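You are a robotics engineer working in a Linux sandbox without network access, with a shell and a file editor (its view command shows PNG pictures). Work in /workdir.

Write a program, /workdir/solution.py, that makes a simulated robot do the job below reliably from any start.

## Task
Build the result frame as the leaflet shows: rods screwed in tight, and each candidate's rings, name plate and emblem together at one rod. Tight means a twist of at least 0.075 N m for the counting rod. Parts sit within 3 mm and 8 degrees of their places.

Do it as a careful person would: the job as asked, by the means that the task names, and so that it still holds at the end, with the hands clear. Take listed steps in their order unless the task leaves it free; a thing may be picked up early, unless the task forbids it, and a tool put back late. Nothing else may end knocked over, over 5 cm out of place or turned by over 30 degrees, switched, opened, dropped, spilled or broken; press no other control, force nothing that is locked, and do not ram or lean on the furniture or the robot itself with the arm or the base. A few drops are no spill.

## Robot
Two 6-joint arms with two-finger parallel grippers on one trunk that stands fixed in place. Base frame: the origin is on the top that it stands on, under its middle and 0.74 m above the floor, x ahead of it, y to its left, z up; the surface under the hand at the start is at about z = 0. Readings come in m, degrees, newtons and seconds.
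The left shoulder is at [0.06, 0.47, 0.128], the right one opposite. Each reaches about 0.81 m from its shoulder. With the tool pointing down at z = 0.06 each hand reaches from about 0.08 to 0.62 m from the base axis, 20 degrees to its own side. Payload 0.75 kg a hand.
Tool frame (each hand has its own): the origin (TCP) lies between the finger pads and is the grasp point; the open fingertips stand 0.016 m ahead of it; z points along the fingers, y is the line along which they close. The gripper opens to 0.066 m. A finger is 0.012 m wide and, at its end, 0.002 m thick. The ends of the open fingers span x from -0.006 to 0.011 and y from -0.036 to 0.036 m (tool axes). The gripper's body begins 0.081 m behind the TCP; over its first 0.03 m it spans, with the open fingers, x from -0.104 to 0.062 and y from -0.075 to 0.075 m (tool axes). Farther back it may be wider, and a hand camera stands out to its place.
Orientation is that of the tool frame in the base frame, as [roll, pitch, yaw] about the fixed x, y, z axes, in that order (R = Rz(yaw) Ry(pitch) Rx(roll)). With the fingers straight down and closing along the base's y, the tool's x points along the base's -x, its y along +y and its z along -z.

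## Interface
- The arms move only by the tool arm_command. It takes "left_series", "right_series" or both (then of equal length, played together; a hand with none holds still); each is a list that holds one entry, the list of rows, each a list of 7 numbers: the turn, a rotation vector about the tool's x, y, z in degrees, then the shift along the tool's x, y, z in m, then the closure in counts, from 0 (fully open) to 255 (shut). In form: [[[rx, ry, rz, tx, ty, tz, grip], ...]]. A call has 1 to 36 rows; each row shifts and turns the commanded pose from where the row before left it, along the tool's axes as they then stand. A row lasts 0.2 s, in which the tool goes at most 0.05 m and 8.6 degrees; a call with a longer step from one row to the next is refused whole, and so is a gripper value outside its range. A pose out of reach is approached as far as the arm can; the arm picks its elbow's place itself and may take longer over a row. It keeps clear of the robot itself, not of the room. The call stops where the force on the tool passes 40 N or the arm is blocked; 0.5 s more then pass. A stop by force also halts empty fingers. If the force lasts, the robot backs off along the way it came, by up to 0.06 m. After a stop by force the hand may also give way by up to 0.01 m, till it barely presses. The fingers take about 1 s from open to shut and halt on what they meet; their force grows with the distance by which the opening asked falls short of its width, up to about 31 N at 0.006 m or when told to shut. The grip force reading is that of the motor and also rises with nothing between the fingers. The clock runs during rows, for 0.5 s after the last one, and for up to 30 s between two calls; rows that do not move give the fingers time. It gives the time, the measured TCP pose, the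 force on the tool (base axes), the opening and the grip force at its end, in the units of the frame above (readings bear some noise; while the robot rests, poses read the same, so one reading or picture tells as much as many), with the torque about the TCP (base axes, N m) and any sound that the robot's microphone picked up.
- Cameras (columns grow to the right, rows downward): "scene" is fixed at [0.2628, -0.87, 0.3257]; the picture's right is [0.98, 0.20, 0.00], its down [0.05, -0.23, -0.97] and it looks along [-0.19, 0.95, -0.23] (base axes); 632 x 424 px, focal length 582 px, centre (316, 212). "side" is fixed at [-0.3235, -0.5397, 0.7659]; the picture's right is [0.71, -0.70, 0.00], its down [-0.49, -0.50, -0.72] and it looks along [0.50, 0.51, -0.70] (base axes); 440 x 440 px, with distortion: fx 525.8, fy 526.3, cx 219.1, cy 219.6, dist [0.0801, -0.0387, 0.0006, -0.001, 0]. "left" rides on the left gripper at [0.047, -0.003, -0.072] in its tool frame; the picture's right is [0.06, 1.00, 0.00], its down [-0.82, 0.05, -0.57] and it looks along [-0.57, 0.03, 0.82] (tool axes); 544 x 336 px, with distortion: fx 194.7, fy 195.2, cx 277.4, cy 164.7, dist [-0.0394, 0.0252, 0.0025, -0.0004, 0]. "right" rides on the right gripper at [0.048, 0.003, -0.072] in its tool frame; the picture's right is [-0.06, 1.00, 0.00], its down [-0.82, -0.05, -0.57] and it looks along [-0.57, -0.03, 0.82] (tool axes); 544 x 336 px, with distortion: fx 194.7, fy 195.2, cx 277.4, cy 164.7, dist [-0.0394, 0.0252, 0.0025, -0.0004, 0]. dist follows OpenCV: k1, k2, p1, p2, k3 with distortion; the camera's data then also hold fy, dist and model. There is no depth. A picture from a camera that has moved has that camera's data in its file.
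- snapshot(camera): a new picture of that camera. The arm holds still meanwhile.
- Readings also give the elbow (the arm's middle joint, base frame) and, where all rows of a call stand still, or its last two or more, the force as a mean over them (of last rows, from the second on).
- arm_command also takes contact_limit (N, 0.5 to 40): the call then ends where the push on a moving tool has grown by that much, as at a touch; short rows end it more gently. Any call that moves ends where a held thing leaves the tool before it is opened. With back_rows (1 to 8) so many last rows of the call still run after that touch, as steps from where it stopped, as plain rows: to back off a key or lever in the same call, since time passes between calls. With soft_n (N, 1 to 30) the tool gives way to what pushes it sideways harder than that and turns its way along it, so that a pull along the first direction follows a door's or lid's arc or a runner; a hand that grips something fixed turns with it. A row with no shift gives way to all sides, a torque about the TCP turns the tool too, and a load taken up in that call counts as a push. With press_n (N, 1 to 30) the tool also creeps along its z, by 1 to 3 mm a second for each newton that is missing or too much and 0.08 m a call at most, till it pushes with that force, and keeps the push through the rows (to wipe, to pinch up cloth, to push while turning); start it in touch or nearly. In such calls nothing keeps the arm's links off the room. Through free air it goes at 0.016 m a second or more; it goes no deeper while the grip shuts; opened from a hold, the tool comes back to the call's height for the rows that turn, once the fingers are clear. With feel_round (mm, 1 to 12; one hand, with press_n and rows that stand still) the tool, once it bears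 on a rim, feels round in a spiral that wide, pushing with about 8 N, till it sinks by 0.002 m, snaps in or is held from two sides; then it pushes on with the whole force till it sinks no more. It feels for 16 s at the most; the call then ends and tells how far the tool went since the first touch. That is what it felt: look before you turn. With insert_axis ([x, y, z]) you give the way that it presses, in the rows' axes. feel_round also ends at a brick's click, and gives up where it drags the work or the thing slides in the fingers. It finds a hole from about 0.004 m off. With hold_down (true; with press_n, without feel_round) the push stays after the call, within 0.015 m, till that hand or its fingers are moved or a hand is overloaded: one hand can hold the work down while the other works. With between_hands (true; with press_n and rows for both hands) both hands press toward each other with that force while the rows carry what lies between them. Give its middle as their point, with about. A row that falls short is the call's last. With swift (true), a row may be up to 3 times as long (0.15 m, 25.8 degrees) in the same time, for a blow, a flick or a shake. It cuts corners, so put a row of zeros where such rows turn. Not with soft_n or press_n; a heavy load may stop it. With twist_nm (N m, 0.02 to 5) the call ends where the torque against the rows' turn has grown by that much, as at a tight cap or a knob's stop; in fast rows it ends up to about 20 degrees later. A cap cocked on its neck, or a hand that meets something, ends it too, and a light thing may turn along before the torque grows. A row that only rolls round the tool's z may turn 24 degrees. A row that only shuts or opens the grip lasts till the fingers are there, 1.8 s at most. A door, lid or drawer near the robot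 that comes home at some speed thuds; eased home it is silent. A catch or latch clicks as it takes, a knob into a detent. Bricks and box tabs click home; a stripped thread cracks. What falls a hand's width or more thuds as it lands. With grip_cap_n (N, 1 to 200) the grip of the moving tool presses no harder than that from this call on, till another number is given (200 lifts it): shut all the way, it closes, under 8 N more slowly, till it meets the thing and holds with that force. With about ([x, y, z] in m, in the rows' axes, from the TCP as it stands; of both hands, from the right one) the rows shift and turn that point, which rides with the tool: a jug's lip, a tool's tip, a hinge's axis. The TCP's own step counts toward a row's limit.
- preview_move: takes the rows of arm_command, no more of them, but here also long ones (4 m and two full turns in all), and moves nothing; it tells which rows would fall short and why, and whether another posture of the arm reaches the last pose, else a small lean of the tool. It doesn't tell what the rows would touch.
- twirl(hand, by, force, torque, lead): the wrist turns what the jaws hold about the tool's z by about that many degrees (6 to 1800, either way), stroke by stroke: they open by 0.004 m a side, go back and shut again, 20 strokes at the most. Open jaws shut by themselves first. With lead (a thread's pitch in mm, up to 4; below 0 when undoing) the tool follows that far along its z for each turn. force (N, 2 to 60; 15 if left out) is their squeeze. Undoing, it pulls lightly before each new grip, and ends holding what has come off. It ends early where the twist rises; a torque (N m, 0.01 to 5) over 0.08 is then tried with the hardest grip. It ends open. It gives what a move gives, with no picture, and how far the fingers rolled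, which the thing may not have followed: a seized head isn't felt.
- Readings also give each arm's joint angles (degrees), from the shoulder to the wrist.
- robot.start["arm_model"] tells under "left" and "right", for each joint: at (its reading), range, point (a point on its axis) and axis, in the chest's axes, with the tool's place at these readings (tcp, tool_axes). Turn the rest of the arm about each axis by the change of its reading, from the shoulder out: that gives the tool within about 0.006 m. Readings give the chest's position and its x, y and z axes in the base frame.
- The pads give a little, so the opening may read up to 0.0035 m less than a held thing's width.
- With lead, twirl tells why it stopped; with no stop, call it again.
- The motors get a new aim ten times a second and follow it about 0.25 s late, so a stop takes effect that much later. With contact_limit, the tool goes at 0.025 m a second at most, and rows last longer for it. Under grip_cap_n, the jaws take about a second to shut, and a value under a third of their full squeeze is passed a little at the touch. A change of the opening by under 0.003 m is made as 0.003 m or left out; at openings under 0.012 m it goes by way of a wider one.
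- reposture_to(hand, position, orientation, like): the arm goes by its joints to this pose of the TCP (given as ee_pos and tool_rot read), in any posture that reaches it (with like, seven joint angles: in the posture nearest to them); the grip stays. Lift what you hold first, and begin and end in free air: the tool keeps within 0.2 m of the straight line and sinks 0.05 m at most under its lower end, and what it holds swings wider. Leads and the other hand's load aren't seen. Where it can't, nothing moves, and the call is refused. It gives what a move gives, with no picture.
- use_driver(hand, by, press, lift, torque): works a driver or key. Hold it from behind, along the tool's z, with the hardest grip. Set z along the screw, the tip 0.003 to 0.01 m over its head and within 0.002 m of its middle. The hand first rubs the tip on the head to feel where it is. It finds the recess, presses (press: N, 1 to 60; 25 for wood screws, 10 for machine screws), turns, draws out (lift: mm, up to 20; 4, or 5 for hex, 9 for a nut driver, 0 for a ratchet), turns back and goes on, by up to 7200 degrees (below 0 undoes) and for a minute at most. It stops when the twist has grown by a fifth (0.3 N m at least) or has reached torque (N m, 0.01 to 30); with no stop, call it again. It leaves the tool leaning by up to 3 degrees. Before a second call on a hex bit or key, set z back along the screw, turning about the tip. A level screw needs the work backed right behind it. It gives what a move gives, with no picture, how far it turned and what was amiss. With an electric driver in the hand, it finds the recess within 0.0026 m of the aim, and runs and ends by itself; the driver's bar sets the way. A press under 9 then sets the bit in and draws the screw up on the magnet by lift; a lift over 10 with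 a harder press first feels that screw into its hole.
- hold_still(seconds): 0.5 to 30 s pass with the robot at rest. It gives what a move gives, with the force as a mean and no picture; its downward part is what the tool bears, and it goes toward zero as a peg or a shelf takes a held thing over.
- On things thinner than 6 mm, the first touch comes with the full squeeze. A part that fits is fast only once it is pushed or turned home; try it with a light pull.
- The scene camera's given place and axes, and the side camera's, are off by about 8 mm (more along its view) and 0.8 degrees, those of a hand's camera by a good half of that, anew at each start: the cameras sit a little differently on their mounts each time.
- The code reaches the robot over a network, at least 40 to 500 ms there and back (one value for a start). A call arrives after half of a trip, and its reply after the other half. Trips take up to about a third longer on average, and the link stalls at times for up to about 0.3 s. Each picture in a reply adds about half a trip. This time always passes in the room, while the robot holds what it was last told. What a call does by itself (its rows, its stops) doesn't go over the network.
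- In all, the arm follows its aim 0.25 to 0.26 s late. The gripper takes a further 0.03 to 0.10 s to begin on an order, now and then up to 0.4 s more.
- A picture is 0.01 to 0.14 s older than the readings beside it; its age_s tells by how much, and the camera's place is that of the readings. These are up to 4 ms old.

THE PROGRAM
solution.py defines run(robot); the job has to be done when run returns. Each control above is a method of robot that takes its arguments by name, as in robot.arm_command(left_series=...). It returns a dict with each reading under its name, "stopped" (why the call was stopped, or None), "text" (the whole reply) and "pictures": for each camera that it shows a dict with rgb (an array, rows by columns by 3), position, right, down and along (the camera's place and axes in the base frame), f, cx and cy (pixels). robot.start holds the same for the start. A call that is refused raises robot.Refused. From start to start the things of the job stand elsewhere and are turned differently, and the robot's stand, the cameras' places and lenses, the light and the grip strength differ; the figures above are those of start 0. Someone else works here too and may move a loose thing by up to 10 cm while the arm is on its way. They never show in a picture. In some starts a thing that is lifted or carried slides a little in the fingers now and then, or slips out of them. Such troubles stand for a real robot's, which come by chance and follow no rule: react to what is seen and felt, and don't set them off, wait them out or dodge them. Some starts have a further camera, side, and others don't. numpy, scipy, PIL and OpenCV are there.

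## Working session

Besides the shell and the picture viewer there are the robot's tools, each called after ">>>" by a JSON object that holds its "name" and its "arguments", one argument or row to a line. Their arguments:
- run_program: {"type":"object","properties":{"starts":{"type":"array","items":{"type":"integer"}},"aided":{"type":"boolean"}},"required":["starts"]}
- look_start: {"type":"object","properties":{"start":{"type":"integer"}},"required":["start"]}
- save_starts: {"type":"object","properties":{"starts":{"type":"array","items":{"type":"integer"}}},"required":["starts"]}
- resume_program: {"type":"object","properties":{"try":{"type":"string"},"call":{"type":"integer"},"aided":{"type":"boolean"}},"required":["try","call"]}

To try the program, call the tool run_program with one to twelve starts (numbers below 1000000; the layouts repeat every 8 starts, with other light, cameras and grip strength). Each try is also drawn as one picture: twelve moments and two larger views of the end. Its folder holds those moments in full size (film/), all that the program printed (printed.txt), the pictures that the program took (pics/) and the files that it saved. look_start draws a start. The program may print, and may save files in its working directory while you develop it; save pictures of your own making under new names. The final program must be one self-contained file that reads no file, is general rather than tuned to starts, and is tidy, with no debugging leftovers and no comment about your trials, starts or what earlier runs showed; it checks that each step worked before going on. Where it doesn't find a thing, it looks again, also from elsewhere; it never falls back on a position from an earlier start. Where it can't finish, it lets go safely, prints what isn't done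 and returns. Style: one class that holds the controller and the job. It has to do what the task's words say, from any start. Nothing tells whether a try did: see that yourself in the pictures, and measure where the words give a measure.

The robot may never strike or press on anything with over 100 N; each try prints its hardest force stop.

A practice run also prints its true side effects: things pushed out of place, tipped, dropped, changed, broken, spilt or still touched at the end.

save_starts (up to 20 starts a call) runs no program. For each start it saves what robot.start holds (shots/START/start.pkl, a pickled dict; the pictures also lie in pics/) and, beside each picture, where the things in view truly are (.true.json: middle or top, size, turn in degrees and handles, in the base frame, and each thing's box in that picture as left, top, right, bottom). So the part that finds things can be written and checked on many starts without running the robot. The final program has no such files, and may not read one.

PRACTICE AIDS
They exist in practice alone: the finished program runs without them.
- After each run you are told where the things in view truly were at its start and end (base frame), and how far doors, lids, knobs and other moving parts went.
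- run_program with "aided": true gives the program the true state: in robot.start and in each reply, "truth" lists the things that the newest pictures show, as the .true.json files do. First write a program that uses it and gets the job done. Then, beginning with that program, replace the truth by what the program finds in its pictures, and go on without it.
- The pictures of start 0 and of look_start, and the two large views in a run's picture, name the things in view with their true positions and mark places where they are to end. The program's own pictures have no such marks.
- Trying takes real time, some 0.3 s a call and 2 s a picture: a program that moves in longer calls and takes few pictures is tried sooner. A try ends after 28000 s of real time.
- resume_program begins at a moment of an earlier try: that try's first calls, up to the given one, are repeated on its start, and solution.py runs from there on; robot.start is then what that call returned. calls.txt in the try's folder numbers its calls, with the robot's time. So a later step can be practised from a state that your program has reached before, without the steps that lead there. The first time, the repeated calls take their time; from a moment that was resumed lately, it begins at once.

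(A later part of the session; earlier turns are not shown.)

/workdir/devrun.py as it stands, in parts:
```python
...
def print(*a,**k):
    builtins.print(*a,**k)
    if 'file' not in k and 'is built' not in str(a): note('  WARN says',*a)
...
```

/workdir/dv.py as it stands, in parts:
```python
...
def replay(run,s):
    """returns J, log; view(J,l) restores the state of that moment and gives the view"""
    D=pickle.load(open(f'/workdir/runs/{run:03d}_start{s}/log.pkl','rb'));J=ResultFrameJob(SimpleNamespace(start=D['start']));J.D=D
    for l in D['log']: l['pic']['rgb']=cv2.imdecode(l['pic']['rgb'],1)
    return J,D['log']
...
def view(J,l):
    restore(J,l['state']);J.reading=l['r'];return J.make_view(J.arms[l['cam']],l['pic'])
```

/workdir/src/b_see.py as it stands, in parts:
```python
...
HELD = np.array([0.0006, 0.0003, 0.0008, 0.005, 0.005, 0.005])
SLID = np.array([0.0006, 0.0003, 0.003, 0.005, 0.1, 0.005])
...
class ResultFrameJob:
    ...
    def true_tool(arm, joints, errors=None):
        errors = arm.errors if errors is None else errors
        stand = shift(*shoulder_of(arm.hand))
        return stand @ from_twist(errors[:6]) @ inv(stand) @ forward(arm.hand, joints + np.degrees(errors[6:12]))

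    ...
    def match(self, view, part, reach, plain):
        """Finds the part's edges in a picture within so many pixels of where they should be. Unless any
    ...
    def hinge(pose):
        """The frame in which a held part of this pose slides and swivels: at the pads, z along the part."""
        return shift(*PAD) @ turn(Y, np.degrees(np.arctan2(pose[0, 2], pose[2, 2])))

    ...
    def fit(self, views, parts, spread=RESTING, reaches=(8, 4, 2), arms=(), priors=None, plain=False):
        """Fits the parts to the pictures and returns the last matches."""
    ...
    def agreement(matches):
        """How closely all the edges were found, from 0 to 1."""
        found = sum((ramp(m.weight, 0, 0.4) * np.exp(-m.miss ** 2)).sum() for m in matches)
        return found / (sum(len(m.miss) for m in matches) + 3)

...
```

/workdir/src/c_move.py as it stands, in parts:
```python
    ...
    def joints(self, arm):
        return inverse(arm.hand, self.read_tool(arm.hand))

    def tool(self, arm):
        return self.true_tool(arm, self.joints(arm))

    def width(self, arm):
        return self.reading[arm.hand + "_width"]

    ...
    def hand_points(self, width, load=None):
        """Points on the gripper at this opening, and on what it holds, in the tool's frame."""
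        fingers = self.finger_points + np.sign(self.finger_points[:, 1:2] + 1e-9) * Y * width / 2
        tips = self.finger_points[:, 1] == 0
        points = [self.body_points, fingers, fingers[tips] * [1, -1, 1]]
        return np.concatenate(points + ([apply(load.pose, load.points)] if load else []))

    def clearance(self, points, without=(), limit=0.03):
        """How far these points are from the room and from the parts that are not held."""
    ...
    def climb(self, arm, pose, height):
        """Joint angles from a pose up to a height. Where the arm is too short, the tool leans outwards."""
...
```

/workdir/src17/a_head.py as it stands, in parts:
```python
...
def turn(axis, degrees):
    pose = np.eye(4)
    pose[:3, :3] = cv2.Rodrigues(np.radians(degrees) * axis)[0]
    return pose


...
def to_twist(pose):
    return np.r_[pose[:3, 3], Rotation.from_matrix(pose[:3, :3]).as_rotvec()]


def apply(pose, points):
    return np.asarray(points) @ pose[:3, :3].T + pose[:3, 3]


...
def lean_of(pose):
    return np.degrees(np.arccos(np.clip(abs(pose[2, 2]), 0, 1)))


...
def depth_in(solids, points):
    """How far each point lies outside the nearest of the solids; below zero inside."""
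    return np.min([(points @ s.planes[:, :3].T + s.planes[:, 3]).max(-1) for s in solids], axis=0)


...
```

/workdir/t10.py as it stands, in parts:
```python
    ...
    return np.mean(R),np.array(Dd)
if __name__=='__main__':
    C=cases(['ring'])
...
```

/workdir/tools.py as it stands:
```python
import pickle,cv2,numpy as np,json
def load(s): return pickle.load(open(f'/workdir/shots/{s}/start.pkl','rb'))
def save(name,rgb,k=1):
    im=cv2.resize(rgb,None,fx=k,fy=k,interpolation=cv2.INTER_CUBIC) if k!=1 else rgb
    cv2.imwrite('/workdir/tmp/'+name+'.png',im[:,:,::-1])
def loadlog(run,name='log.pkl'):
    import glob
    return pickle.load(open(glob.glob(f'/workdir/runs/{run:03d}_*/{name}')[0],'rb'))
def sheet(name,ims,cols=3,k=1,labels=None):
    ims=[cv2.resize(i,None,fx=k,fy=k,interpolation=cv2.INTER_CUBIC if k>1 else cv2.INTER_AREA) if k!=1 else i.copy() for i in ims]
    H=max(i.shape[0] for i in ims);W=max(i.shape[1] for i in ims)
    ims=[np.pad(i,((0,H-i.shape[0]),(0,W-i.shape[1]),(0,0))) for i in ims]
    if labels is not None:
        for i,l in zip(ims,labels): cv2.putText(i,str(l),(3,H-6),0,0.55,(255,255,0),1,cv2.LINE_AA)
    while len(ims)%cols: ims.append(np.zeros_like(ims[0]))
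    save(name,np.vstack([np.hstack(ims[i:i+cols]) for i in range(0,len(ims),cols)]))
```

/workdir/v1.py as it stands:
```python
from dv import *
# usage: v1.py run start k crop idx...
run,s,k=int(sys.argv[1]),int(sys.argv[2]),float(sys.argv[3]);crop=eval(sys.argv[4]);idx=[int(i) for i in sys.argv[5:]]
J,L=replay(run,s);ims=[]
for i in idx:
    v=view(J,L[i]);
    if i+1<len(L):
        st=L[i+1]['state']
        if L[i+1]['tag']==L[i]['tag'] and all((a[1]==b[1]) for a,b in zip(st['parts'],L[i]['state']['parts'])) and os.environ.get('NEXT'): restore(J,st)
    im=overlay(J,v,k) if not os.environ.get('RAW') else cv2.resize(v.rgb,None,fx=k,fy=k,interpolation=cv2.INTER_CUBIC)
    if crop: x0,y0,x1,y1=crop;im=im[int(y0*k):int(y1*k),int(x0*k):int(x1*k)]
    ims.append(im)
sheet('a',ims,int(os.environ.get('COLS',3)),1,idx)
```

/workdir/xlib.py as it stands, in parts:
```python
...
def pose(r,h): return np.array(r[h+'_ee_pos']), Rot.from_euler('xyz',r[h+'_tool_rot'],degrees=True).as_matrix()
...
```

>>> {"name": "run_program", "arguments": {
  "starts": [20,21,22,23,24,26,28,29]
}}

```text
start 20: the program ran to its end; ended at 1745 s after 1336 calls; force stops 0; side effects: none; picture: runs/021_start20/film.png
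truly, at the start (base frame, m): frame base middle [0.143, 0.022, 0.019], turned -99.0 degrees; vote ring middle [0.25, 0.21, 0.008], turned -91.0 degrees; vote ring middle [0.254, 0.307, 0.008], turned -91.0 degrees; vote ring middle [0.254, 0.371, 0.008], turned -74.0 degrees; vote ring middle [0.35, 0.463, 0.008], turned -102.0 degrees; vote ring middle [0.178, 0.225, 0.008], turned -85.0 degrees; name plate middle [-0.002, -0.121, 0.015], turned -120.0 degrees; star emblem middle [0.21, -0.164, 0.032], turned -91.0 degrees; vote ring middle [0.188, 0.304, 0.008], turned -96.0 degrees; vote ring middle [0.18, 0.368, 0.008], turned -107.0 degrees; vote ring middle [-0.008, 0.165, 0.008], turned -74.0 degrees; name plate middle [0.045, -0.283, 0.015], turned -99.0 degrees; tree emblem middle [0.183, -0.267, 0.031], turned -101.0 degrees; vote ring middle [0.11, 0.21, 0.008], turned -81.0 degrees; vote ring middle [0.02, 0.314, 0.008], turned -115.0 degrees; name plate middle [-0.012, -0.322, 0.015], turned -96.0 degrees
truly, at the end (base frame, m): frame base middle [0.141, 0.031, 0.019], turned -98.0 degrees; vote ring middle [0.173, 0.112, 0.038], turned -113.0 degrees; vote ring middle [0.173, 0.112, 0.086], turned -122.0 degrees; vote ring middle [0.174, 0.113, 0.102], turned -128.0 degrees; vote ring middle [0.173, 0.113, 0.054], turned -160.0 degrees; vote ring middle [0.173, 0.112, 0.07], turned -100.0 degrees; name plate middle [0.119, 0.12, 0.045], turned -98.0 degrees; star emblem middle [0.173, 0.113, 0.175], turned -98.0 degrees; vote ring middle [0.161, 0.029, 0.054], turned -113.0 degrees; vote ring middle [0.161, 0.028, 0.07], turned -146.0 degrees; vote ring middle [0.16, 0.028, 0.038], turned -53.0 degrees; name plate middle [0.107, 0.036, 0.045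], turned -98.0 degrees; tree emblem middle [0.162, 0.029, 0.174], turned -98.0 degrees; vote ring middle [0.149, -0.056, 0.038], turned -81.0 degrees; vote ring middle [0.149, -0.056, 0.054], turned 149.0 degrees; name plate middle [0.095, -0.048, 0.045], turned 81.0 degrees
The result frame is built.

start 21: the program ran to its end; ended at 1800 s after 1430 calls; force stops 0; side effects: none; picture: runs/021_start21/film.png
truly, at the start (base frame, m): frame base middle [0.147, 0.033, 0.019], turned -86.0 degrees; vote ring middle [0.332, 0.116, 0.008], turned -90.0 degrees; vote ring middle [0.281, 0.287, 0.008], turned -60.0 degrees; vote ring middle [0.312, 0.37, 0.008], turned -75.0 degrees; vote ring middle [0.202, 0.491, 0.008], turned -122.0 degrees; vote ring middle [0.18, 0.231, 0.008], turned -73.0 degrees; name plate middle [-0.008, -0.113, 0.015], turned -65.0 degrees; star emblem middle [0.179, -0.221, 0.032], turned -76.0 degrees; vote ring middle [0.185, 0.296, 0.008], turned -90.0 degrees; vote ring middle [0.171, 0.392, 0.008], turned -100.0 degrees; vote ring middle [0.048, 0.242, 0.008], turned -104.0 degrees; name plate middle [0.015, -0.218, 0.015], turned -120.0 degrees; tree emblem middle [0.119, -0.237, 0.031], turned -75.0 degrees; vote ring middle [0.114, 0.31, 0.008], turned -84.0 degrees; vote ring middle [0.001, 0.332, 0.008], turned -60.0 degrees; name plate middle [0.113, -0.325, 0.015], turned -120.0 degrees
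truly, at the end (base frame, m): frame base middle [0.145, 0.038, 0.019], turned -86.0 degrees; vote ring middle [0.159, 0.124, 0.07], turned -104.0 degrees; vote ring middle [0.16, 0.123, 0.054], turned -97.0 degrees; vote ring middle [0.16, 0.125, 0.086], turned -122.0 degrees; vote ring middle [0.16, 0.123, 0.102], turned 155.0 degrees; vote ring middle [0.16, 0.123, 0.038], turned -82.0 degrees; name plate middle [0.105, 0.12, 0.045], turned 94.0 degrees; star emblem middle [0.159, 0.124, 0.175], turned 94.0 degrees; vote ring middle [0.165, 0.039, 0.038], turned -89.0 degrees; vote ring middle [0.165, 0.04, 0.07], turned -125.0 degrees; vote ring middle [0.165, 0.039, 0.054], turned -85.0 degrees; name plate middle [0.111, 0.036, 0.045], turned -86.0 degrees; tree emblem middle [0.164, 0.039, 0.174], turned 94.0 degrees; vote ring middle [0.171, -0.045, 0.038], turned -146.0 degrees; vote ring middle [0.171, -0.046, 0.054], turned 74.0 degrees; name plate middle [0.117, -0.05, 0.045], turned -86.0 degrees
A rod is home, but the fingers slip on it at a twist of 0.064 N m.
The result frame is built.

start 22: the program ran to its end; ended at 1631 s after 1349 calls; force stops 0; side effects: none; picture: runs/021_start22/film.png
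truly, at the start (base frame, m): frame base middle [0.149, 0.046, 0.019], turned -90.0 degrees; vote ring middle [0.267, 0.205, 0.008], turned -91.0 degrees; vote ring middle [0.27, 0.277, 0.008], turned -64.0 degrees; vote ring middle [0.348, 0.369, 0.008], turned -122.0 degrees; vote ring middle [0.251, 0.48, 0.008], turned -118.0 degrees; vote ring middle [0.185, 0.226, 0.008], turned -91.0 degrees; name plate middle [0.01, -0.095, 0.015], turned -94.0 degrees; star emblem middle [0.187, -0.183, 0.032], turned -99.0 degrees; vote ring middle [0.176, 0.305, 0.008], turned -99.0 degrees; vote ring middle [0.226, 0.396, 0.008], turned -82.0 degrees; vote ring middle [0.037, 0.172, 0.008], turned -79.0 degrees; name plate middle [0.079, -0.153, 0.015], turned -127.0 degrees; tree emblem middle [0.035, -0.256, 0.031], turned -97.0 degrees; vote ring middle [-0.001, 0.289, 0.008], turned -76.0 degrees; vote ring middle [0.078, 0.24, 0.008], turned -112.0 degrees; name plate middle [0.195, -0.412, 0.015], turned -93.0 degrees
truly, at the end (base frame, m): frame base middle [0.148, 0.047, 0.019], turned -91.0 degrees; vote ring middle [0.17, 0.131, 0.038], turned -112.0 degrees; vote ring middle [0.17, 0.131, 0.054], turned -103.0 degrees; vote ring middle [0.17, 0.132, 0.086], turned 178.0 degrees; vote ring middle [0.17, 0.132, 0.102], turned 170.0 degrees; vote ring middle [0.17, 0.132, 0.07], turned -99.0 degrees; name plate middle [0.115, 0.133, 0.045], turned -91.0 degrees; star emblem middle [0.17, 0.133, 0.175], turned -91.0 degrees; vote ring middle [0.168, 0.048, 0.054], turned -128.0 degrees; vote ring middle [0.168, 0.047, 0.07], turned -137.0 degrees; vote ring middle [0.168, 0.048, 0.038], turned -53.0 degrees; name plate middle [0.114, 0.048, 0.045], turned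 -91.0 degrees; tree emblem middle [0.168, 0.048, 0.174], turned -91.0 degrees; vote ring middle [0.167, -0.038, 0.054], turned -106.0 degrees; vote ring middle [0.167, -0.039, 0.038], turned -135.0 degrees; name plate middle [0.112, -0.037, 0.045], turned -91.0 degrees
The result frame is built.

start 23: the program ran to its end; ended at 1592 s after 1216 calls; force stops 0; side effects: none; picture: runs/021_start23/film.png
truly, at the start (base frame, m): frame base middle [0.135, -0.01, 0.019], turned -82.0 degrees; vote ring middle [0.338, 0.166, 0.008], turned -96.0 degrees; vote ring middle [0.33, 0.26, 0.008], turned -102.0 degrees; vote ring middle [0.274, 0.33, 0.008], turned -75.0 degrees; vote ring middle [0.21, 0.423, 0.008], turned -130.0 degrees; vote ring middle [0.264, 0.188, 0.008], turned -76.0 degrees; name plate middle [0.002, -0.134, 0.015], turned -101.0 degrees; star emblem middle [0.159, -0.232, 0.032], turned -66.0 degrees; vote ring middle [0.241, 0.257, 0.008], turned -100.0 degrees; vote ring middle [0.206, 0.339, 0.008], turned -100.0 degrees; vote ring middle [-0.013, 0.113, 0.008], turned -111.0 degrees; name plate middle [0.096, -0.271, 0.015], turned -123.0 degrees; tree emblem middle [0.182, -0.357, 0.031], turned -129.0 degrees; vote ring middle [0.177, 0.215, 0.008], turned -96.0 degrees; vote ring middle [0.088, 0.2, 0.008], turned -76.0 degrees; name plate middle [-0.005, -0.278, 0.015], turned -128.0 degrees
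truly, at the end (base frame, m): frame base middle [0.135, -0.017, 0.019], turned -86.0 degrees; vote ring middle [0.149, 0.07, 0.07], turned -133.0 degrees; vote ring middle [0.15, 0.069, 0.054], turned -134.0 degrees; vote ring middle [0.149, 0.07, 0.086], turned -120.0 degrees; vote ring middle [0.15, 0.069, 0.102], turned 169.0 degrees; vote ring middle [0.149, 0.07, 0.038], turned -103.0 degrees; name plate middle [0.095, 0.065, 0.045], turned -86.0 degrees; star emblem middle [0.15, 0.07, 0.175], turned -86.0 degrees; vote ring middle [0.154, -0.016, 0.038], turned -101.0 degrees; vote ring middle [0.155, -0.016, 0.054], turned -131.0 degrees; vote ring middle [0.154, -0.015, 0.07], turned -100.0 degrees; name plate middle [0.101, -0.019, 0.045], turned 94.0 degrees; tree emblem middle [0.156, -0.015, 0.174], turned -87.0 degrees; vote ring middle [0.16, -0.101, 0.038], turned -91.0 degrees; vote ring middle [0.16, -0.1, 0.054], turned -86.0 degrees; name plate middle [0.107, -0.104, 0.045], turned -86.0 degrees
The result frame is built.

start 24: the program ran to its end; ended at 1655 s after 1192 calls; force stops 0; side effects: none; picture: runs/021_start24/film.png
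truly, at the start (base frame, m): frame base middle [0.18, 0.013, 0.019], turned -89.0 degrees; vote ring middle [0.306, 0.227, 0.008], turned -76.0 degrees; vote ring middle [0.306, 0.299, 0.008], turned -100.0 degrees; vote ring middle [0.26, 0.369, 0.008], turned -105.0 degrees; vote ring middle [0.313, 0.455, 0.008], turned -73.0 degrees; vote ring middle [0.061, 0.147, 0.008], turned -91.0 degrees; name plate middle [-0.007, -0.097, 0.015], turned -74.0 degrees; star emblem middle [0.154, -0.224, 0.032], turned -77.0 degrees; vote ring middle [0.187, 0.229, 0.008], turned -57.0 degrees; vote ring middle [0.172, 0.385, 0.008], turned -88.0 degrees; vote ring middle [0.019, 0.228, 0.008], turned -87.0 degrees; name plate middle [0.025, -0.231, 0.015], turned -56.0 degrees; tree emblem middle [0.087, -0.261, 0.031], turned -91.0 degrees; vote ring middle [0.026, 0.294, 0.008], turned -114.0 degrees; vote ring middle [0.108, 0.31, 0.008], turned -80.0 degrees; name plate middle [0.094, -0.331, 0.015], turned -73.0 degrees
truly, at the end (base frame, m): frame base middle [0.179, 0.024, 0.019], turned -89.0 degrees; vote ring middle [0.198, 0.109, 0.038], turned -98.0 degrees; vote ring middle [0.197, 0.11, 0.07], turned -136.0 degrees; vote ring middle [0.198, 0.11, 0.102], turned -152.0 degrees; vote ring middle [0.197, 0.109, 0.086], turned -138.0 degrees; vote ring middle [0.197, 0.11, 0.054], turned -79.0 degrees; name plate middle [0.143, 0.109, 0.045], turned -89.0 degrees; star emblem middle [0.197, 0.11, 0.175], turned -89.0 degrees; vote ring middle [0.199, 0.026, 0.038], turned -43.0 degrees; vote ring middle [0.199, 0.026, 0.07], turned -65.0 degrees; vote ring middle [0.199, 0.025, 0.054], turned -60.0 degrees; name plate middle [0.145, 0.024, 0.045],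 turned -88.0 degrees; tree emblem middle [0.199, 0.026, 0.174], turned -89.0 degrees; vote ring middle [0.201, -0.061, 0.054], turned -11.0 degrees; vote ring middle [0.201, -0.061, 0.038], turned 167.0 degrees; name plate middle [0.147, -0.061, 0.045], turned -89.0 degrees
The result frame is built.

start 26: the program ran to its end; ended at 1879 s after 1307 calls; force stops 0; side effects: none; picture: runs/021_start26/film.png
truly, at the start (base frame, m): frame base middle [0.128, 0.036, 0.019], turned -95.0 degrees; vote ring middle [0.275, 0.158, 0.008], turned -98.0 degrees; vote ring middle [0.256, 0.268, 0.008], turned -101.0 degrees; vote ring middle [0.261, 0.377, 0.008], turned -76.0 degrees; vote ring middle [0.223, 0.486, 0.008], turned -125.0 degrees; vote ring middle [0.182, 0.236, 0.008], turned -86.0 degrees; name plate middle [0.112, -0.159, 0.015], turned -113.0 degrees; star emblem middle [0.169, -0.166, 0.032], turned -100.0 degrees; vote ring middle [0.19, 0.3, 0.008], turned -86.0 degrees; vote ring middle [0.181, 0.373, 0.008], turned -78.0 degrees; vote ring middle [0.11, 0.227, 0.008], turned -85.0 degrees; name plate middle [-0.012, -0.176, 0.015], turned -95.0 degrees; tree emblem middle [0.162, -0.27, 0.031], turned -88.0 degrees; vote ring middle [0.083, 0.303, 0.008], turned -84.0 degrees; vote ring middle [0.014, 0.252, 0.008], turned -104.0 degrees; name plate middle [0.006, -0.339, 0.015], turned -51.0 degrees
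truly, at the end (base frame, m): frame base middle [0.127, 0.038, 0.019], turned -96.0 degrees; vote ring middle [0.156, 0.119, 0.038], turned -126.0 degrees; vote ring middle [0.156, 0.121, 0.054], turned -129.0 degrees; vote ring middle [0.157, 0.119, 0.086], turned -126.0 degrees; vote ring middle [0.156, 0.12, 0.102], turned 148.0 degrees; vote ring middle [0.156, 0.121, 0.07], turned -100.0 degrees; name plate middle [0.102, 0.125, 0.045], turned -96.0 degrees; star emblem middle [0.155, 0.119, 0.175], turned -96.0 degrees; vote ring middle [0.147, 0.036, 0.054], turned -111.0 degrees; vote ring middle [0.147, 0.035, 0.07], turned -118.0 degrees; vote ring middle [0.147, 0.035, 0.038], turned -133.0 degrees; name plate middle [0.093, 0.041, 0.045], turned 84.0 degrees; tree emblem middle [0.147, 0.035, 0.174], turned -96.0 degrees; vote ring middle [0.138, -0.05, 0.038], turned -123.0 degrees; vote ring middle [0.138, -0.049, 0.054], turned -66.0 degrees; name plate middle [0.085, -0.044, 0.045], turned -96.0 degrees
The result frame is built.

start 28: the program ran to its end; ended at 1552 s after 1250 calls; force stops 0; side effects: none; picture: runs/021_start28/film.png
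truly, at the start (base frame, m): frame base middle [0.143, 0.022, 0.019], turned -99.0 degrees; vote ring middle [0.249, 0.21, 0.008], turned -91.0 degrees; vote ring middle [0.254, 0.307, 0.008], turned -91.0 degrees; vote ring middle [0.253, 0.371, 0.008], turned -74.0 degrees; vote ring middle [0.35, 0.464, 0.008], turned -102.0 degrees; vote ring middle [0.178, 0.225, 0.008], turned -85.0 degrees; name plate middle [-0.002, -0.121, 0.015], turned -120.0 degrees; star emblem middle [0.21, -0.164, 0.032], turned -91.0 degrees; vote ring middle [0.188, 0.304, 0.008], turned -96.0 degrees; vote ring middle [0.18, 0.368, 0.008], turned -107.0 degrees; vote ring middle [-0.008, 0.165, 0.008], turned -74.0 degrees; name plate middle [0.045, -0.283, 0.015], turned -99.0 degrees; tree emblem middle [0.183, -0.267, 0.031], turned -101.0 degrees; vote ring middle [0.11, 0.21, 0.008], turned -81.0 degrees; vote ring middle [0.02, 0.314, 0.008], turned -115.0 degrees; name plate middle [-0.012, -0.322, 0.015], turned -96.0 degrees
truly, at the end (base frame, m): frame base middle [0.139, 0.023, 0.019], turned -99.0 degrees; vote ring middle [0.173, 0.103, 0.038], turned -105.0 degrees; vote ring middle [0.173, 0.103, 0.07], turned -124.0 degrees; vote ring middle [0.173, 0.104, 0.086], turned -120.0 degrees; vote ring middle [0.173, 0.103, 0.102], turned -168.0 degrees; vote ring middle [0.173, 0.103, 0.054], turned -85.0 degrees; name plate middle [0.119, 0.112, 0.045], turned -99.0 degrees; star emblem middle [0.172, 0.103, 0.175], turned -100.0 degrees; vote ring middle [0.159, 0.02, 0.038], turned -118.0 degrees; vote ring middle [0.159, 0.02, 0.054], turned -57.0 degrees; vote ring middle [0.159, 0.019, 0.07], turned -46.0 degrees; name plate middle [0.105, 0.028, 0.045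], turned -100.0 degrees; tree emblem middle [0.158, 0.019, 0.174], turned -100.0 degrees; vote ring middle [0.145, -0.064, 0.038], turned -53.0 degrees; vote ring middle [0.145, -0.065, 0.054], turned 48.0 degrees; name plate middle [0.091, -0.055, 0.045], turned 80.0 degrees
The result frame is built.

start 29: the program ran to its end; ended at 1479 s after 1151 calls; force stops 6, the hardest at 70 N; side effects: rf tree plate is still touched; picture: runs/021_start29/film.png
truly, at the start (base frame, m): frame base middle [0.147, 0.033, 0.019], turned -86.0 degrees; vote ring middle [0.332, 0.116, 0.008], turned -90.0 degrees; vote ring middle [0.281, 0.287, 0.008], turned -60.0 degrees; vote ring middle [0.312, 0.37, 0.008], turned -75.0 degrees; vote ring middle [0.202, 0.491, 0.008], turned -122.0 degrees; vote ring middle [0.18, 0.231, 0.008], turned -73.0 degrees; name plate middle [-0.008, -0.113, 0.015], turned -65.0 degrees; star emblem middle [0.179, -0.221, 0.032], turned -76.0 degrees; vote ring middle [0.185, 0.296, 0.008], turned -90.0 degrees; vote ring middle [0.171, 0.392, 0.008], turned -100.0 degrees; vote ring middle [0.048, 0.242, 0.008], turned -104.0 degrees; name plate middle [0.015, -0.218, 0.015], turned -120.0 degrees; tree emblem middle [0.119, -0.237, 0.031], turned -75.0 degrees; vote ring middle [0.114, 0.31, 0.008], turned -84.0 degrees; vote ring middle [0.001, 0.332, 0.008], turned -60.0 degrees; name plate middle [0.113, -0.325, 0.015], turned -120.0 degrees
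truly, at the end (base frame, m): frame base middle [0.146, 0.039, 0.019], turned -86.0 degrees; vote ring middle [0.16, 0.125, 0.054], turned -99.0 degrees; vote ring middle [0.16, 0.125, 0.086], turned -93.0 degrees; vote ring middle [0.16, 0.125, 0.07], turned -129.0 degrees; vote ring middle [0.16, 0.126, 0.102], turned 157.0 degrees; vote ring middle [0.16, 0.125, 0.038], turned -78.0 degrees; name plate middle [0.106, 0.122, 0.045], turned -86.0 degrees; star emblem middle [0.179, -0.221, 0.032], turned -76.0 degrees; vote ring middle [0.166, 0.041, 0.054], turned -103.0 degrees; vote ring middle [0.167, 0.041, 0.07], turned -105.0 degrees; vote ring middle [0.166, 0.04, 0.038], turned -60.0 degrees; name plate middle [0.019, 0.033, 0.205], turned 99.0 degrees; tree emblem middle [0.119, -0.237, 0.031], turned -75.0 degrees; vote ring middle [0.173, -0.044, 0.038], turned -134.0 degrees; vote ring middle [0.172, -0.043, 0.054], turned 67.0 degrees; name plate middle [0.113, -0.325, 0.015], turned -120.0 degrees
The yellow plate went in and is not on the table, but it does not show well in its place.
Stopped: there is no room to set the green plate down.
<lambda>
    def run(robot): devwrap(robot,lambda J:J.build())
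                                           ~~~~~~~^^
  File "solution.py", line 1349, in build
    self.clear_hands()
    ~~~~~~~~~~~~~~~~^^
  File "solution.py", line 1339, in clear_hands
    self.put_away(arm)
    ~~~~~~~~~~~~~^^^^^
  File "solution.py", line 1422, in put_away
    r=super().put_away(arm);note('    WARN put away',r,'call',CALLS[0]);return r
  File "solution.py", line 1206, in put_away
    raise RuntimeError(f"there is no room to set the {part.name} down")
RuntimeError: there is no room to set the green plate down
```

```bash
cd /workdir && python sm.py 21 | cut -c1-170
```

```text
start20 1 1 1| 1 1 1 1 1| 1 1 1| 1 1| 3 1 2| 1| 1 1 1 done 20 cpu 66.8 sim 1744.5 pics 154 
    screw .......165! <65> <53> <92> <92> | 90 ; .......120! <68> <60> <68> <60> <78> <132> | 90 ; .......75! <100> <80> | 110
start21 1 1 1| 1 1 1 1 1| 1 1 4p2| 1 1| 5p2 1 2| 1| 1 1p2 1 done 20 cpu 70.5 sim 1800.2 pics 160 
    screw .......135! <48> <60> <88> <88> | 80 ; .......75! <58> <45> <95> <55> <68> <65> | 90 ; .......75! <65> <105> | 80
    [1] WARN says A rod is home, but the fingers slip on it at a twist of 0.064 N m.
    [10] aim FAIL call 964
    [10] WARN put away True call 973
    [13] !! 1097 right hand out of reach, approached as far as the arm can: row 1 (row 1: the arm would
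    [13] !! 1098 right hand out of reach, approached as far as the arm can: row 1 (row 1: the arm would
    [13] !! 1099 right hand out of reach, approached as far as the arm can: row 1 (row 1: the arm would
    [13] !! 1100 right hand out of reach, approached as far as the arm can: row 1 (row 1: the arm would
    [13] !! 1101 right hand out of reach, approached as far as the arm can: row 1 (row 1: the arm would
    [13] !! 1102 right hand out of reach, approached as far as the arm can: row 1 (row 1: the arm would
    [13] !! 1103 right hand out of reach, approached as far as the arm can: row 1 (row 1: the arm would
    [13] !! 1104 right hand out of reach, approached as far as the arm can: row 1 (row 1: the arm would
    [13] !! 1105 right hand out of reach, approached as far as the arm can: row 1 (row 1: the arm would
start22 1 1 13p2| 1 1 1 1 1| 1 1 1| 1 1| 1 1 2| 1| 1 1 1 done 20 cpu 72.2 sim 1631.1 pics 162 
    screw .......75! <143> <102> | 80 ; .......75! <132> <112> | 80 ; .......75! <123> <105> | 120
    [2] pick FAILED 0.027
start23 1 1 1| 1 1p2 1 1 1| 1 1 1| 1 1| 1 1 1| 1| 1 1 1 done 20 cpu 67.2 sim 1591.9 pics 150 
    screw .......75! <98> <113> | 90 ; .......135! <93> <65> | 110 ; .......105! <75> <93> | 120
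    [4] #68 ring FAIL 0.00
    [4] SEARCH yellow ring True 1 pics (array([286., 198., 0.]), 0)
    [4] pick FAILED 0.057
start24 1 1 1| 1 1 1 1 1| 1 1 1| 1 1| 2 1 1| 1| 1 1 1 done 20 cpu 63.9 sim 1654.9 pics 148 
    screw .......105! <102> <100> | 80 ; .......105! <120> <88> | 90 ; .......105! <75> <98> | 110
start26 1 1 1| 1 1 1 1 1| 1 1 1| 1 1| 1 1 1p2| 1| 1 1 1 done 20 cpu 67.2 sim 1879.3 pics 149 
    screw .......105! <147> <140> | 110 ; .......75! <93> <105> | 110 ; .......150! <128> <128> | 80
    [15] plan right RELAY tilt -15 w 14 az 129 False score -91.7 at [4.8 -339.2 0 ] call 1056
    [15] lowered FAIL [1.1 4.2 3.3] 12.8
    [15] lowered FAIL [1.8 1.9 3.2] 12.8
    [15] lowered FAIL [0.8 0.6 5.5] 12.8
    [15] lowered FAIL [2.9 3.5 5.4] 12.8
    [15] lowered FAIL [1.3 0.5 6.8] 12.8
    [15] lowered FAIL [3. 2.5 7. ] 12.8
    [15] lowered FAIL [2.2 1.3 6.8] 12.8
    [15] lowered FAIL [1.2 1.4 2.6] 12.8
    [15] lowered FAIL [0 1.1 3.4] 12.8
    [15] lowered FAIL [0.9 -0.8 5.6] 12.8
    [15] lowered FAIL [2.9 1.3 5.6] 12.8
start28 1 1 1| 1 1 1 1 1| 1 1 1| 1 1| 3 1 1| 1| 2 1 1 done 20 cpu 67.2 sim 1552.3 pics 151 
    screw .......105! <108> <70> | 90 ; .......75! <155> <128> | 80 ; .......105! <88> <100> | 110
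start29 1 1 1| 1 1 1 1 1| 1 1 1| 1 1| 7 0p2 done 14 cpu 66.7 sim 1478.6 pics 137 
    screw .......45! <105> <110> | 90 ; .......105! <125> <97> | 80 ; .......75! <130> <128> | 80
    [12] #111 held 0.05 WARN weak
    [13] #121 base FAIL 0.00
    [13] #121 base FAIL 0.00
    [13] #121 base FAIL 0.00
    [13] #121 seated FAIL 1 0.00
    [13] !! 1076 left hand out of reach, approached as far as the arm can: row 13 (row 13: the arm woul
    [13] !! 1077 left hand out of reach, approached as far as the arm can: row 6 (row 6: the arm would 
    [13] !! 1078 stopped in row 5 (left hand): the force on the tool passed its limit at 47 N (the read
    [13] !! 1079 right hand out of reach, approached as far as the arm can: row 2 (row 2: the arm would
    [13] !! 1080 stopped in row 5 (left hand): the force on the tool passed its limit at 43 N (the read
    [13] !! 1081 right hand out of reach, approached as far as the arm can: row 2 (row 2: the arm would
    [13] !! 1082 stopped in row 4 (left hand): the force on the tool passed its limit at 52 N (the read
```

```bash
cd /workdir && python sm.py 21 29 13 14 | head -50
```

```text
[13] yellow plate call 956 t 1188
 plan right tilt -30 w 56 az -155 -176 score 9.1 at [-5.9 -113.2 0 ] call 958
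 #113 plate 0.95 [-0.4 0.6 -0.1 0 0 -0.3]
 #115 held 0.82 [-0.8 0 -1. -0.1 7.1 -0.3] slid 
 #115 base 0.88 [0.4 0.3 0.3 0 0 0.2]
 press MISS n 7 end [0.7 0.6 -2.4 5.2]
 press MISS n 7 end [0.8 0.5 -2. 3.9]
 press MISS n 10 end [0.1 0.3 -2.6 6.5]
 #117 held 0.87 [-0.2 0 0.3 0 0 0.1] 
 #117 base 0.72 [-0.1 0.1 0 0 0 0 ]
 press MISS n 9 end [0.7 0.4 -2.6 6.4]
 press MISS n 11 end [-0.3 -0.6 -2.1 4. ]
 press MISS n 11 end [0 0.9 -2.3 6.3]
 #119 held 0.82 [0.2 0 -0.4 0 0 0 ] 
 #119 base 0.75 [-0.1 -0.3 0 0 0 0 ]
 press n 7 end [1.3 0.8 -7.6 2. ]
 lowered [3.1 0.7 -0.4] 54.8
 #120 held 0.94 [-0.1 0 0 0 0 0 ] 
 entered 8.3
 no path
 no path
 #121 base FAIL 0.00 [0 0 0 0 0 -0.]
 no path
 #121 base FAIL 0.00 [0 0 0 0 0 -0.]
 no path
 #121 base FAIL 0.00 [0 0 0 0 0 -0.]
 #121 seated FAIL 1 0.00 [0 0 0 0 0 0.]
 no path
 !! 1076 left hand out of reach, approached as far as the arm can: row 13 (row 13: the arm would meet the other arm; short by 0.006 m and 0.0 degrees)
 no path
 !! 1077 left hand out of reach, approached as far as the arm can: row 6 (row 6: the arm would meet the other arm; short by 0.001 m and 3.0 degrees)
 no path
 no path
 no path
 !! 1078 stopped in row 5 (left hand): the force on the tool passed its limit at 47 N (the readings are from after the stop) (hand on the other arm); 
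 !! 1079 right hand out of reach, approached as far as the arm can: row 2 (row 2: the arm would meet the other arm; short by 0.009 m and 2.0 degrees)
 !! 1080 stopped in row 5 (left hand): the force on the tool passed its limit at 43 N (the readings are from after the stop) (hand on the other arm); 
 !! 1081 right hand out of reach, approached as far as the arm can: row 2 (row 2: the arm would meet the other arm; short by 0.02 m and 4.0 degrees)
 !! 1082 stopped in row 4 (left hand): the force on the tool passed its limit at 52 N (the readings are from after the stop) (hand on the other arm); 
 !! 1083 right hand out of reach, approached as far as the arm can: row 1 (row 1: the arm would meet the other arm; short by 0.005 m and 1.0 degrees)
 !! 1084 stopped in row 4 (left hand): the force on the tool passed its limit at 70 N (the readings are from after the stop) (hand on the other arm); 
 !! 1085 right hand out of reach, approached as far as the arm can: row 2 (row 2: the arm would meet the other arm; short by 0.015 m and 3.0 degrees)
 !! 1086 stopped in row 3 (left hand): the force on the tool passed its limit at 57 N (the readings are from after the stop) (hand on the other arm); 
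 !! 1087 right hand out of reach, approached as far as the arm can: row 2 (row 2: the arm would meet the other arm; short by 0.01 m and 2.0 degrees)
 !! 1088 left hand out of reach, approached as far as the arm can: row 1 (row 1: the arm would meet the other arm; short by 0.001 m and 4.0 degrees)
 !! 1089 right hand out of reach, approached as far as the arm can: row 1 (row 1: the arm would meet the other arm; short by 0.02 m and 4.0 degrees)
 !! 1090 left hand out of reach, approached as far as the arm can: row 1 (row 1: the arm would meet the other arm; short by 0.003 m and 4.0 degrees)
 !! 1091 right hand out of reach, approached as far as the arm can: row 1 (row 1: the arm would meet the other arm; short by 0.019 m and 4.0 degrees)
 !! 1092 left hand out of reach, approached as far as the arm can: row 1 (row 1: the arm would meet the other arm; short by 0.009 m and 4.0 degrees)
 !! 1093 right hand out of reach, approached as far as the arm can: row 1 (row 1: the arm would meet the other arm; short by 0.02 m and 4.0 degrees)
```

```bash
cd /workdir; cat > /tmp/r1.py <<'E'
from dv import *
J,L=replay(21,29);v=view(J,L[121]);arm=J.arms['right'];T=J.tool(arm)
print('tool',T[:3,3],lean_of(T),J.joints(arm),J.width(arm))
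P=J.hand_points(J.width(arm))
for h in np.arange(T[2,3],.34,.025):
    up=J.climb(arm,T,h)
    if up is None: print(round(h,3),None);continue
    W=apply(J.true_tool(arm,up[-1]),P);print(round(h,3),round(J.clearance(W),4),round(depth_in(J.room,W).min(),4),round(lean_of(J.true_tool(arm,up[-1]))))
E
PYTHONPATH=. python /tmp/r1.py; python sm.py 21 29 12; python sm.py 21 21 10; python sm.py 21 22 2 | cut -c1-80
```

```text
[12] blue ring call 922 t 1140
 plan left tilt -30 w 42 az -107 19 score 14.2 at [5.1 331.9 0 ] call 923
 #108 ring 0.92 [0.1 -0.1 0 0 0 0 ]
 #110 held 0.81 [-0.3 -0.4 0.7 0 0.1 0 ] 
 #110 base 0.86 [-0.4 0.2 -0.2 0 0 0.2]
 press n 5 end [-0.1 0.6 -6.9 -1.7]
 lowered [-0.3 0.5 0.6] 39.8
 #111 held 0.05 [0 0 0 0 0 0.] WARN weak
 entered 88.4
 #112 seated 1 0.78 [0.2 -0.4 0 0 0 0 ]
[10] green ring call 944 t 1153
 plan left tilt -15 w 42 az -35 -41 score 14.6 at [174.8 391.5 0 ] call 945
 #104 ring 0.94 [0.2 -0.4 0 0 0 0 ]
 #106 held 0.83 [0.5 0.2 -1. -0.1 -21.4 0 ] slid 
 #106 base 0.87 [0.1 -0.3 0.1 0 0 0 ]
 press MISS n 20 end [1.4 0 7.2 -0.2]
 press MISS n 20 end [1.4 -1.3 7.5 0 ]
 press MISS n 20 end [1.6 -1.1 8.5 0 ]
 aim FAIL call 964
 lowered [0 -0.1 -0.5] 40.2
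 WARN put away True call 973
 plan left tilt 0 w 42 az 15 -11 score 17.2 at [220 240 0.] call 974
 #107 ring 0.91 [0.3 -0.5 0 0 0 0 ]
 #109 held 0.93 [-0.3 0.1 -0.2 0 0 0 ] 
 #109 base 0.91 [0 -0.1 0 0 0 0 ]
 press n 6 end [-0.4 1. -9.7 -2.5]
 lowered [-0.1 0.7 0.1] 40.8
 #110 held 0.76 [0 0 0 0 0 -0.] 
 entered 72.8
 #111 seated 1 0.89 [-0.3 0.4 0 0 0 0 ]
[2] rod call 422 t 537
 plan right tilt 20 w 12 az 38 76 score 18.5 at [269.3 -259.3 17.1] call 424
 #48 rack 0.79 [3.9 7.9 0 0 0 -0.1]
 pick FAILED 0.027
 plan right tilt 20 w 12 az 53 76 score 18.5 at [273.1 -251.4 17. ] call 429
 #49 rack 0.88 [-0.6 -0.7 0 0 0 0 ]
 #51 held 0.47 [0.1 0.1 -0.3 -0.8 1.5 0 ] 
 #51 base 0.73 [0.3 0.2 -0.1 0 0 0 ]
 press MISS n 6 end [1.1 0.5 0 3.2]
 press MISS n 7 end [0.2 -0.5 0 3.8]
 press MISS n 7 end [0.9 0.4 0 3.5]
 #53 held 0.53 [-0.5 -0.4 0.2 0 0 0 ] 
 #53 base 0.76 [0.1 -0.2 0.1 0 0 -0.1]
 press MISS n 8 end [0.6 1.3 0 4. ]
 press MISS n 7 end [-0.1 -0.2 0.1 3.6]
 press MISS n 6 end [0.3 0.5 0.2 3.5]
 #55 held 0.59 [-0.6 -0.2 0.3 0 0 0 ] 
 #55 base 0.75 [-0.2 0.2 0 0 0 0 ]
 press MISS n 6 end [0.1 -0.3 0.2 3.6]
 press MISS n 7 end [0.8 -0.9 0 3.8]
 press MISS n 6 end [0.3 0.7 0 3.5]
 #57 held 0.61 [-0.5 0.1 0.2 0.3 0 0 ] 
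 #57 base 0.74 [0.1 -0.1 0 0 0 -0.1]
 press MISS n 6 end [0.7 -0.2 0.2 3.6]
 press MISS n 7 end [0.1 -0.3 0.1 3.6]
 press MISS n 7 end [0.6 0.1 0.3 3.6]
 #59 held 0.61 [-1.4 0.3 -0.1 0.2 7.5 0 ] slid 
 #59 base 0.76 [-0.1 0.3 0 0 0 0 ]
 #61 held 0.77 [-1.6 0 -0.2 0.2 -2.2 0 ] 
 #61 base 0.74 [0.2 -0.1 0 0 0 0 ]
 press n 7 end [-2.4 -0.7 -3.1 0.4]
 lowered [0.4 0.4 0.5] 10.7
 #62 held 0.75 [-0.2 0 -0.4 -0.2 0 0 ] 
 entered 4.3
 screw .......75! <123> <105> | 120Traceback (most recent call last):
  File "/tmp/r1.py", line 1, in <module>
    from dv import *
  File "/workdir/dv.py", line 4, in <module>
    from tools import *
  File "/workdir/tools.py", line 1, in <module>
    import pickle,cv2,numpy as np,json
ModuleNotFoundError: No module named 'cv2'
```

```bash
cd /workdir && python sm.py 21 21 13 | grep -v '!!' | cut -c1-100; grep '!!' runs/021_start21/notes.txt | sed -n '1p;$p' | cut -c1-220; grep -c '!!' runs/021_start21/notes.txt;  python sm.py 21 21 18 | head -8; python sm.py 21 26 15 | cut -c1-100 | awk 'NR<5 || NR>12'
```

```text
[13] yellow plate call 1075 t 1334
 plan right tilt -30 w 56 az -155 -176 score 9.5 at [-6.6 -113.5 0 ] call 1077
 #122 plate 0.95 [-0.2 0.4 0 0 0 0 ]
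 #124 held 0.79 [0.2 0 -0.3 0 0 0 ] 
 #124 base 0.74 [0.7 0.6 -0.1 0 0 0.1]
 press MISS n 20 end [3.5 -0.9 4.7 0.5]
 press MISS n 20 end [3.4 -0.9 4.7 0 ]
 press MISS n 20 end [3.4 -0.9 4.7 0 ]
 aim FAIL call 1166
 lowered [-1. 1.5 -0.4] 54.9
 WARN put away True call 1176
 plan left tilt 20 w 56 az -90 4 score 11.9 at [220 -150 0.] call 1178
 #125 plate 0.96 [-0.6 1.1 -0.2 0 0 -0.5]
 #127 held 0.80 [0.6 -0.1 0 0.1 -1.8 -0.2] 
 #127 base 0.64 [-0.2 -0.7 0.3 0 0 -0.1]
 press MISS n 8 end [0.6 -0.4 -2.1 3.6]
 press n 5 end [1.2 -0.3 -5.6 -0.3]
 lowered [0.9 -0.3 -0.6] 54.9
 #128 held 0.84 [0 0.1 0 0.1 0 0 ] 
 entered 8.5
 #129 seated 1 0.88 [0.6 0.1 -0.1 0 0 0 ]
  !! 1097  right hand out of reach, approached as far as the arm can: row 1 (row 1: the arm would meet the robot's body; short by 0.008 m and 0.0 degrees)
  !! 1166  right hand out of reach, approached as far as the arm can: row 1 (row 1: the arm would meet the robot's body; short by 0.009 m and 1.0 degrees)
67
[18] green tree call 1361 t 1710
 plan right tilt 10 w 9 az 104 93 score 17.0 at [120 -237.9 0 ] call 1362
 pick FAILED 0.024
 plan right tilt 10 w 9 az -76 93 score 15.4 at [120 -237.9 0 ] call 1367
 #150 tree 0.81 [0 0 0 0 0 0.3]
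 #152 held 0.70 [0.6 0.3 0.1 0.1 0.1 -0.1] 
 #152 base 0.68 [0.5 0.5 -0.2 0 0 0.2]
 press n 6 end [-0.6 0.3 -7.1 -0.4]
[15] blue plate call 1055 t 1444
 plan right RELAY tilt -15 w 14 az 129 False score -91.7 at [4.8 -339.2 0 ] call 1056
 #123 plate 0.91 [-0.4 0.7 0 0 0 -0.2]
 lowered FAIL [1.1 4.2 3.3] 12.8
 lowered FAIL [0.9 -0.8 5.6] 12.8
 lowered FAIL [2.9 1.3 5.6] 12.8
 lowered FAIL [2.2 -0.7 8.1] 12.8
 lowered [0.3 1.7 2.4] 12.8
 WARN put away True call 1141
 plan right tilt 30 w 14 az 90 84 score 11.9 at [100 -180 0.] call 1142
 #124 plate 0.88 [0.7 -1. 0 0 0 0.5]
 #126 held 0.85 [-0.2 -0.2 -0.4 0 0 0.1] 
 #126 base 0.75 [-0.3 1. 0.2 0 0 0.1]
 press n 7 end [0.1 0.9 -6.1 2.9]
 lowered [0.4 1. -0.3] 12.8
 #127 held 0.76 [-0.1 0 0 0 0 0 ] 
 entered 8.2
 #128 seated 1 0.87 [0.1 -0.1 0 0 0 0.1]
```

```bash
cd /workdir && cp /tmp/r1.py r1.py && python r1.py; NEXT=1 COLS=2 python v1.py 21 21 1.3 None 105 106 && cp tmp/a.png tmp/a1.png && NEXT=1 COLS=2 python v1.py 21 22 1.3 None 51 61 && python - <<'E'
import cv2,numpy as np
a,c=[cv2.imread(f'/workdir/tmp/{n}.png') for n in('a1','a')]
cv2.imwrite('/workdir/tmp/a.png',np.vstack([a,c]))
E
```

```text
tool [0.104 0.121 0.168] 27.167865028724343 [ 93.091  43.148  37.934 -21.466  87.175 -88.658] 0.0638
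0.168 -0.0004 -0.0004 27
0.193 -0.0 -0.0 27
0.218 -0.0102 -0.0102 29
0.243 -0.0197 -0.0197 32
0.268 -0.0264 -0.0264 35
0.293 -0.0298 -0.0298 38
0.318 -0.0273 -0.0273 41
```

View /workdir/tmp/a.png

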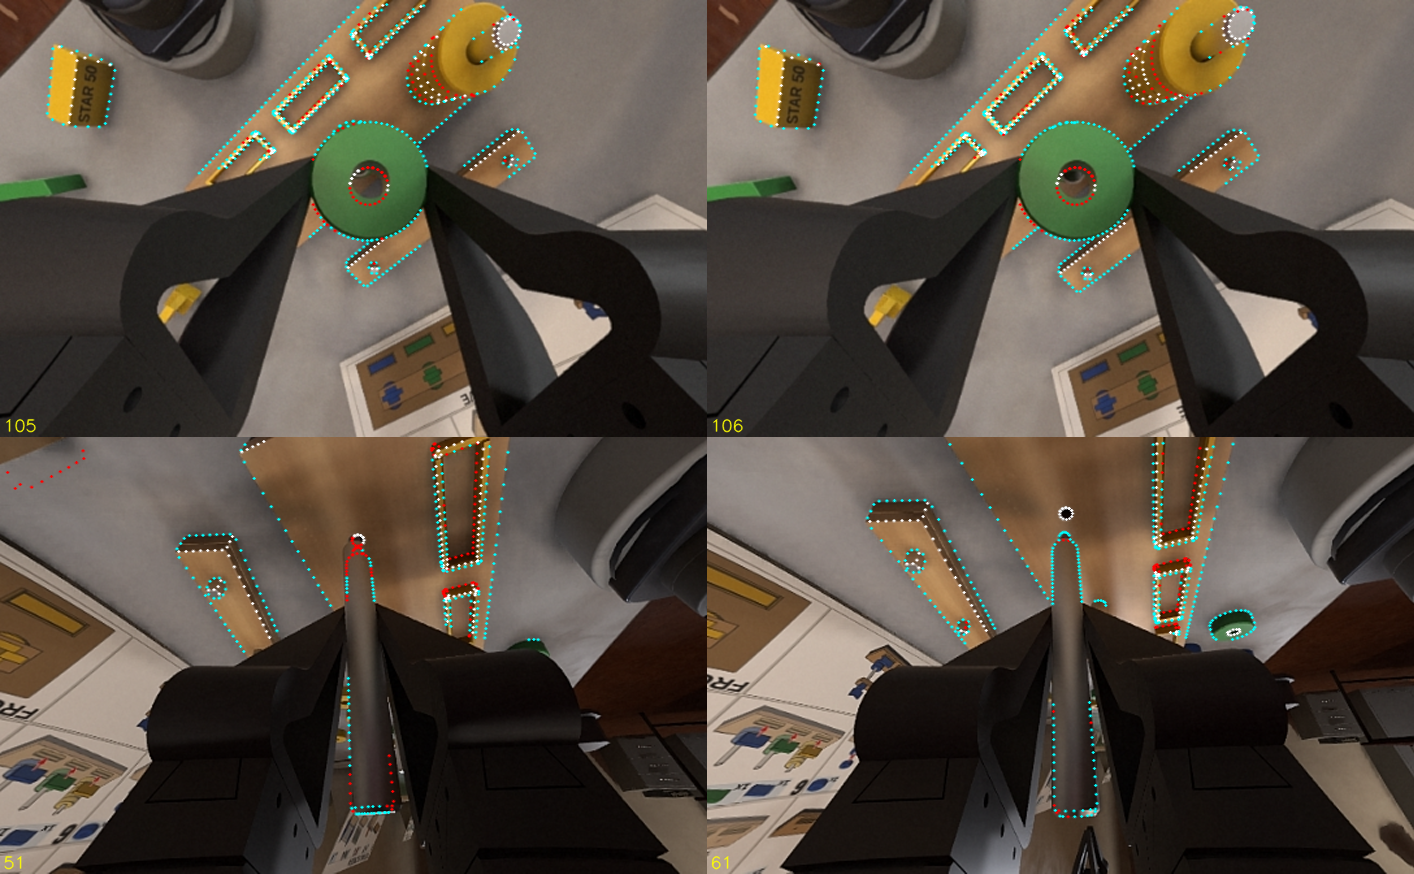

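```bash
cd /workdir && cat > h2.py <<'E'
"""held tracker regression: collects cases (views + prior + logged result)"""
from dv import *
import re
def cases(run,s):
    J,L=replay(run,s);T=open(f'runs/{run:03d}_start{s}/notes.txt').read().split('\n')
    for i,l in enumerate(T):
        m=re.match(r'\s+#(\d+) held',l)
        if not m: continue
        n=int(m[1]);two='entered' not in T[i+1]
        idx=[n-1,n] if two else [n]
        V=[view(J,L[k]) for k in idx];part=[p for p in J.parts if p.holder][0]
        k=J.parts.index(part);after=L[n+1]['state']['parts'][k] if n+1<len(L) else (None,None)
        nxt=[x for x in T[i+1:i+4] if 'press' in x]
        yield J,V,part,n,(after[0] if after[1] else None),two,(bool(nxt) and 'MISS' not in nxt[0])
def mm(p): t=to_twist(p);return np.r_[t[:3]*1e3,np.degrees(t[3:])]
if __name__=='__main__':
    run,s=int(sys.argv[1]),int(sys.argv[2]);want=[int(a) for a in sys.argv[3:]]
    for J,V,part,n,after,two,ok in cases(run,s):
        if n not in want: continue
        before=part.pose;H=J.hinge(before)
        def show(tag,M):
            print(n,tag,f'{J.agreement(M):.2f}',sum(len(m.miss) for m in M),f'outer {J.agreement([SimpleNamespace(weight=m.weight[m.outer],miss=m.miss[m.outer]) for m in M]):.2f}',mm(inv(H)@part.pose@inv(before)@H).round(1))
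        show('nom',J.fit(V,[part],HELD,(4,2,2),plain=True))
        for sw in (0,-5,5,-10,10,-16,16):
            part.pose=H@turn(Y,sw)@inv(H)@before;show(sw,J.fit(V,[part],SLID,(7,4,2),priors=[before],plain=True))
E
python h2.py 21 21 106; python h2.py 21 22 51
```

```text
Traceback (most recent call last):
  File "/workdir/h2.py", line 18, in <module>
    for J,V,part,n,after,two,ok in cases(run,s):
                                   ~~~~~^^^^^^^
  File "/workdir/h2.py", line 12, in cases
    k=J.parts.index(part);after=L[n+1]['state']['parts'][k] if n+1<len(L) else (None,None)
ValueError: The truth value of an array with more than one element is ambiguous. Use a.any() or a.all()
Traceback (most recent call last):
  File "/workdir/h2.py", line 18, in <module>
    for J,V,part,n,after,two,ok in cases(run,s):
                                   ~~~~~^^^^^^^
  File "/workdir/h2.py", line 12, in cases
    k=J.parts.index(part);after=L[n+1]['state']['parts'][k] if n+1<len(L) else (None,None)
ValueError: The truth value of an array with more than one element is ambiguous. Use a.any() or a.all()
```

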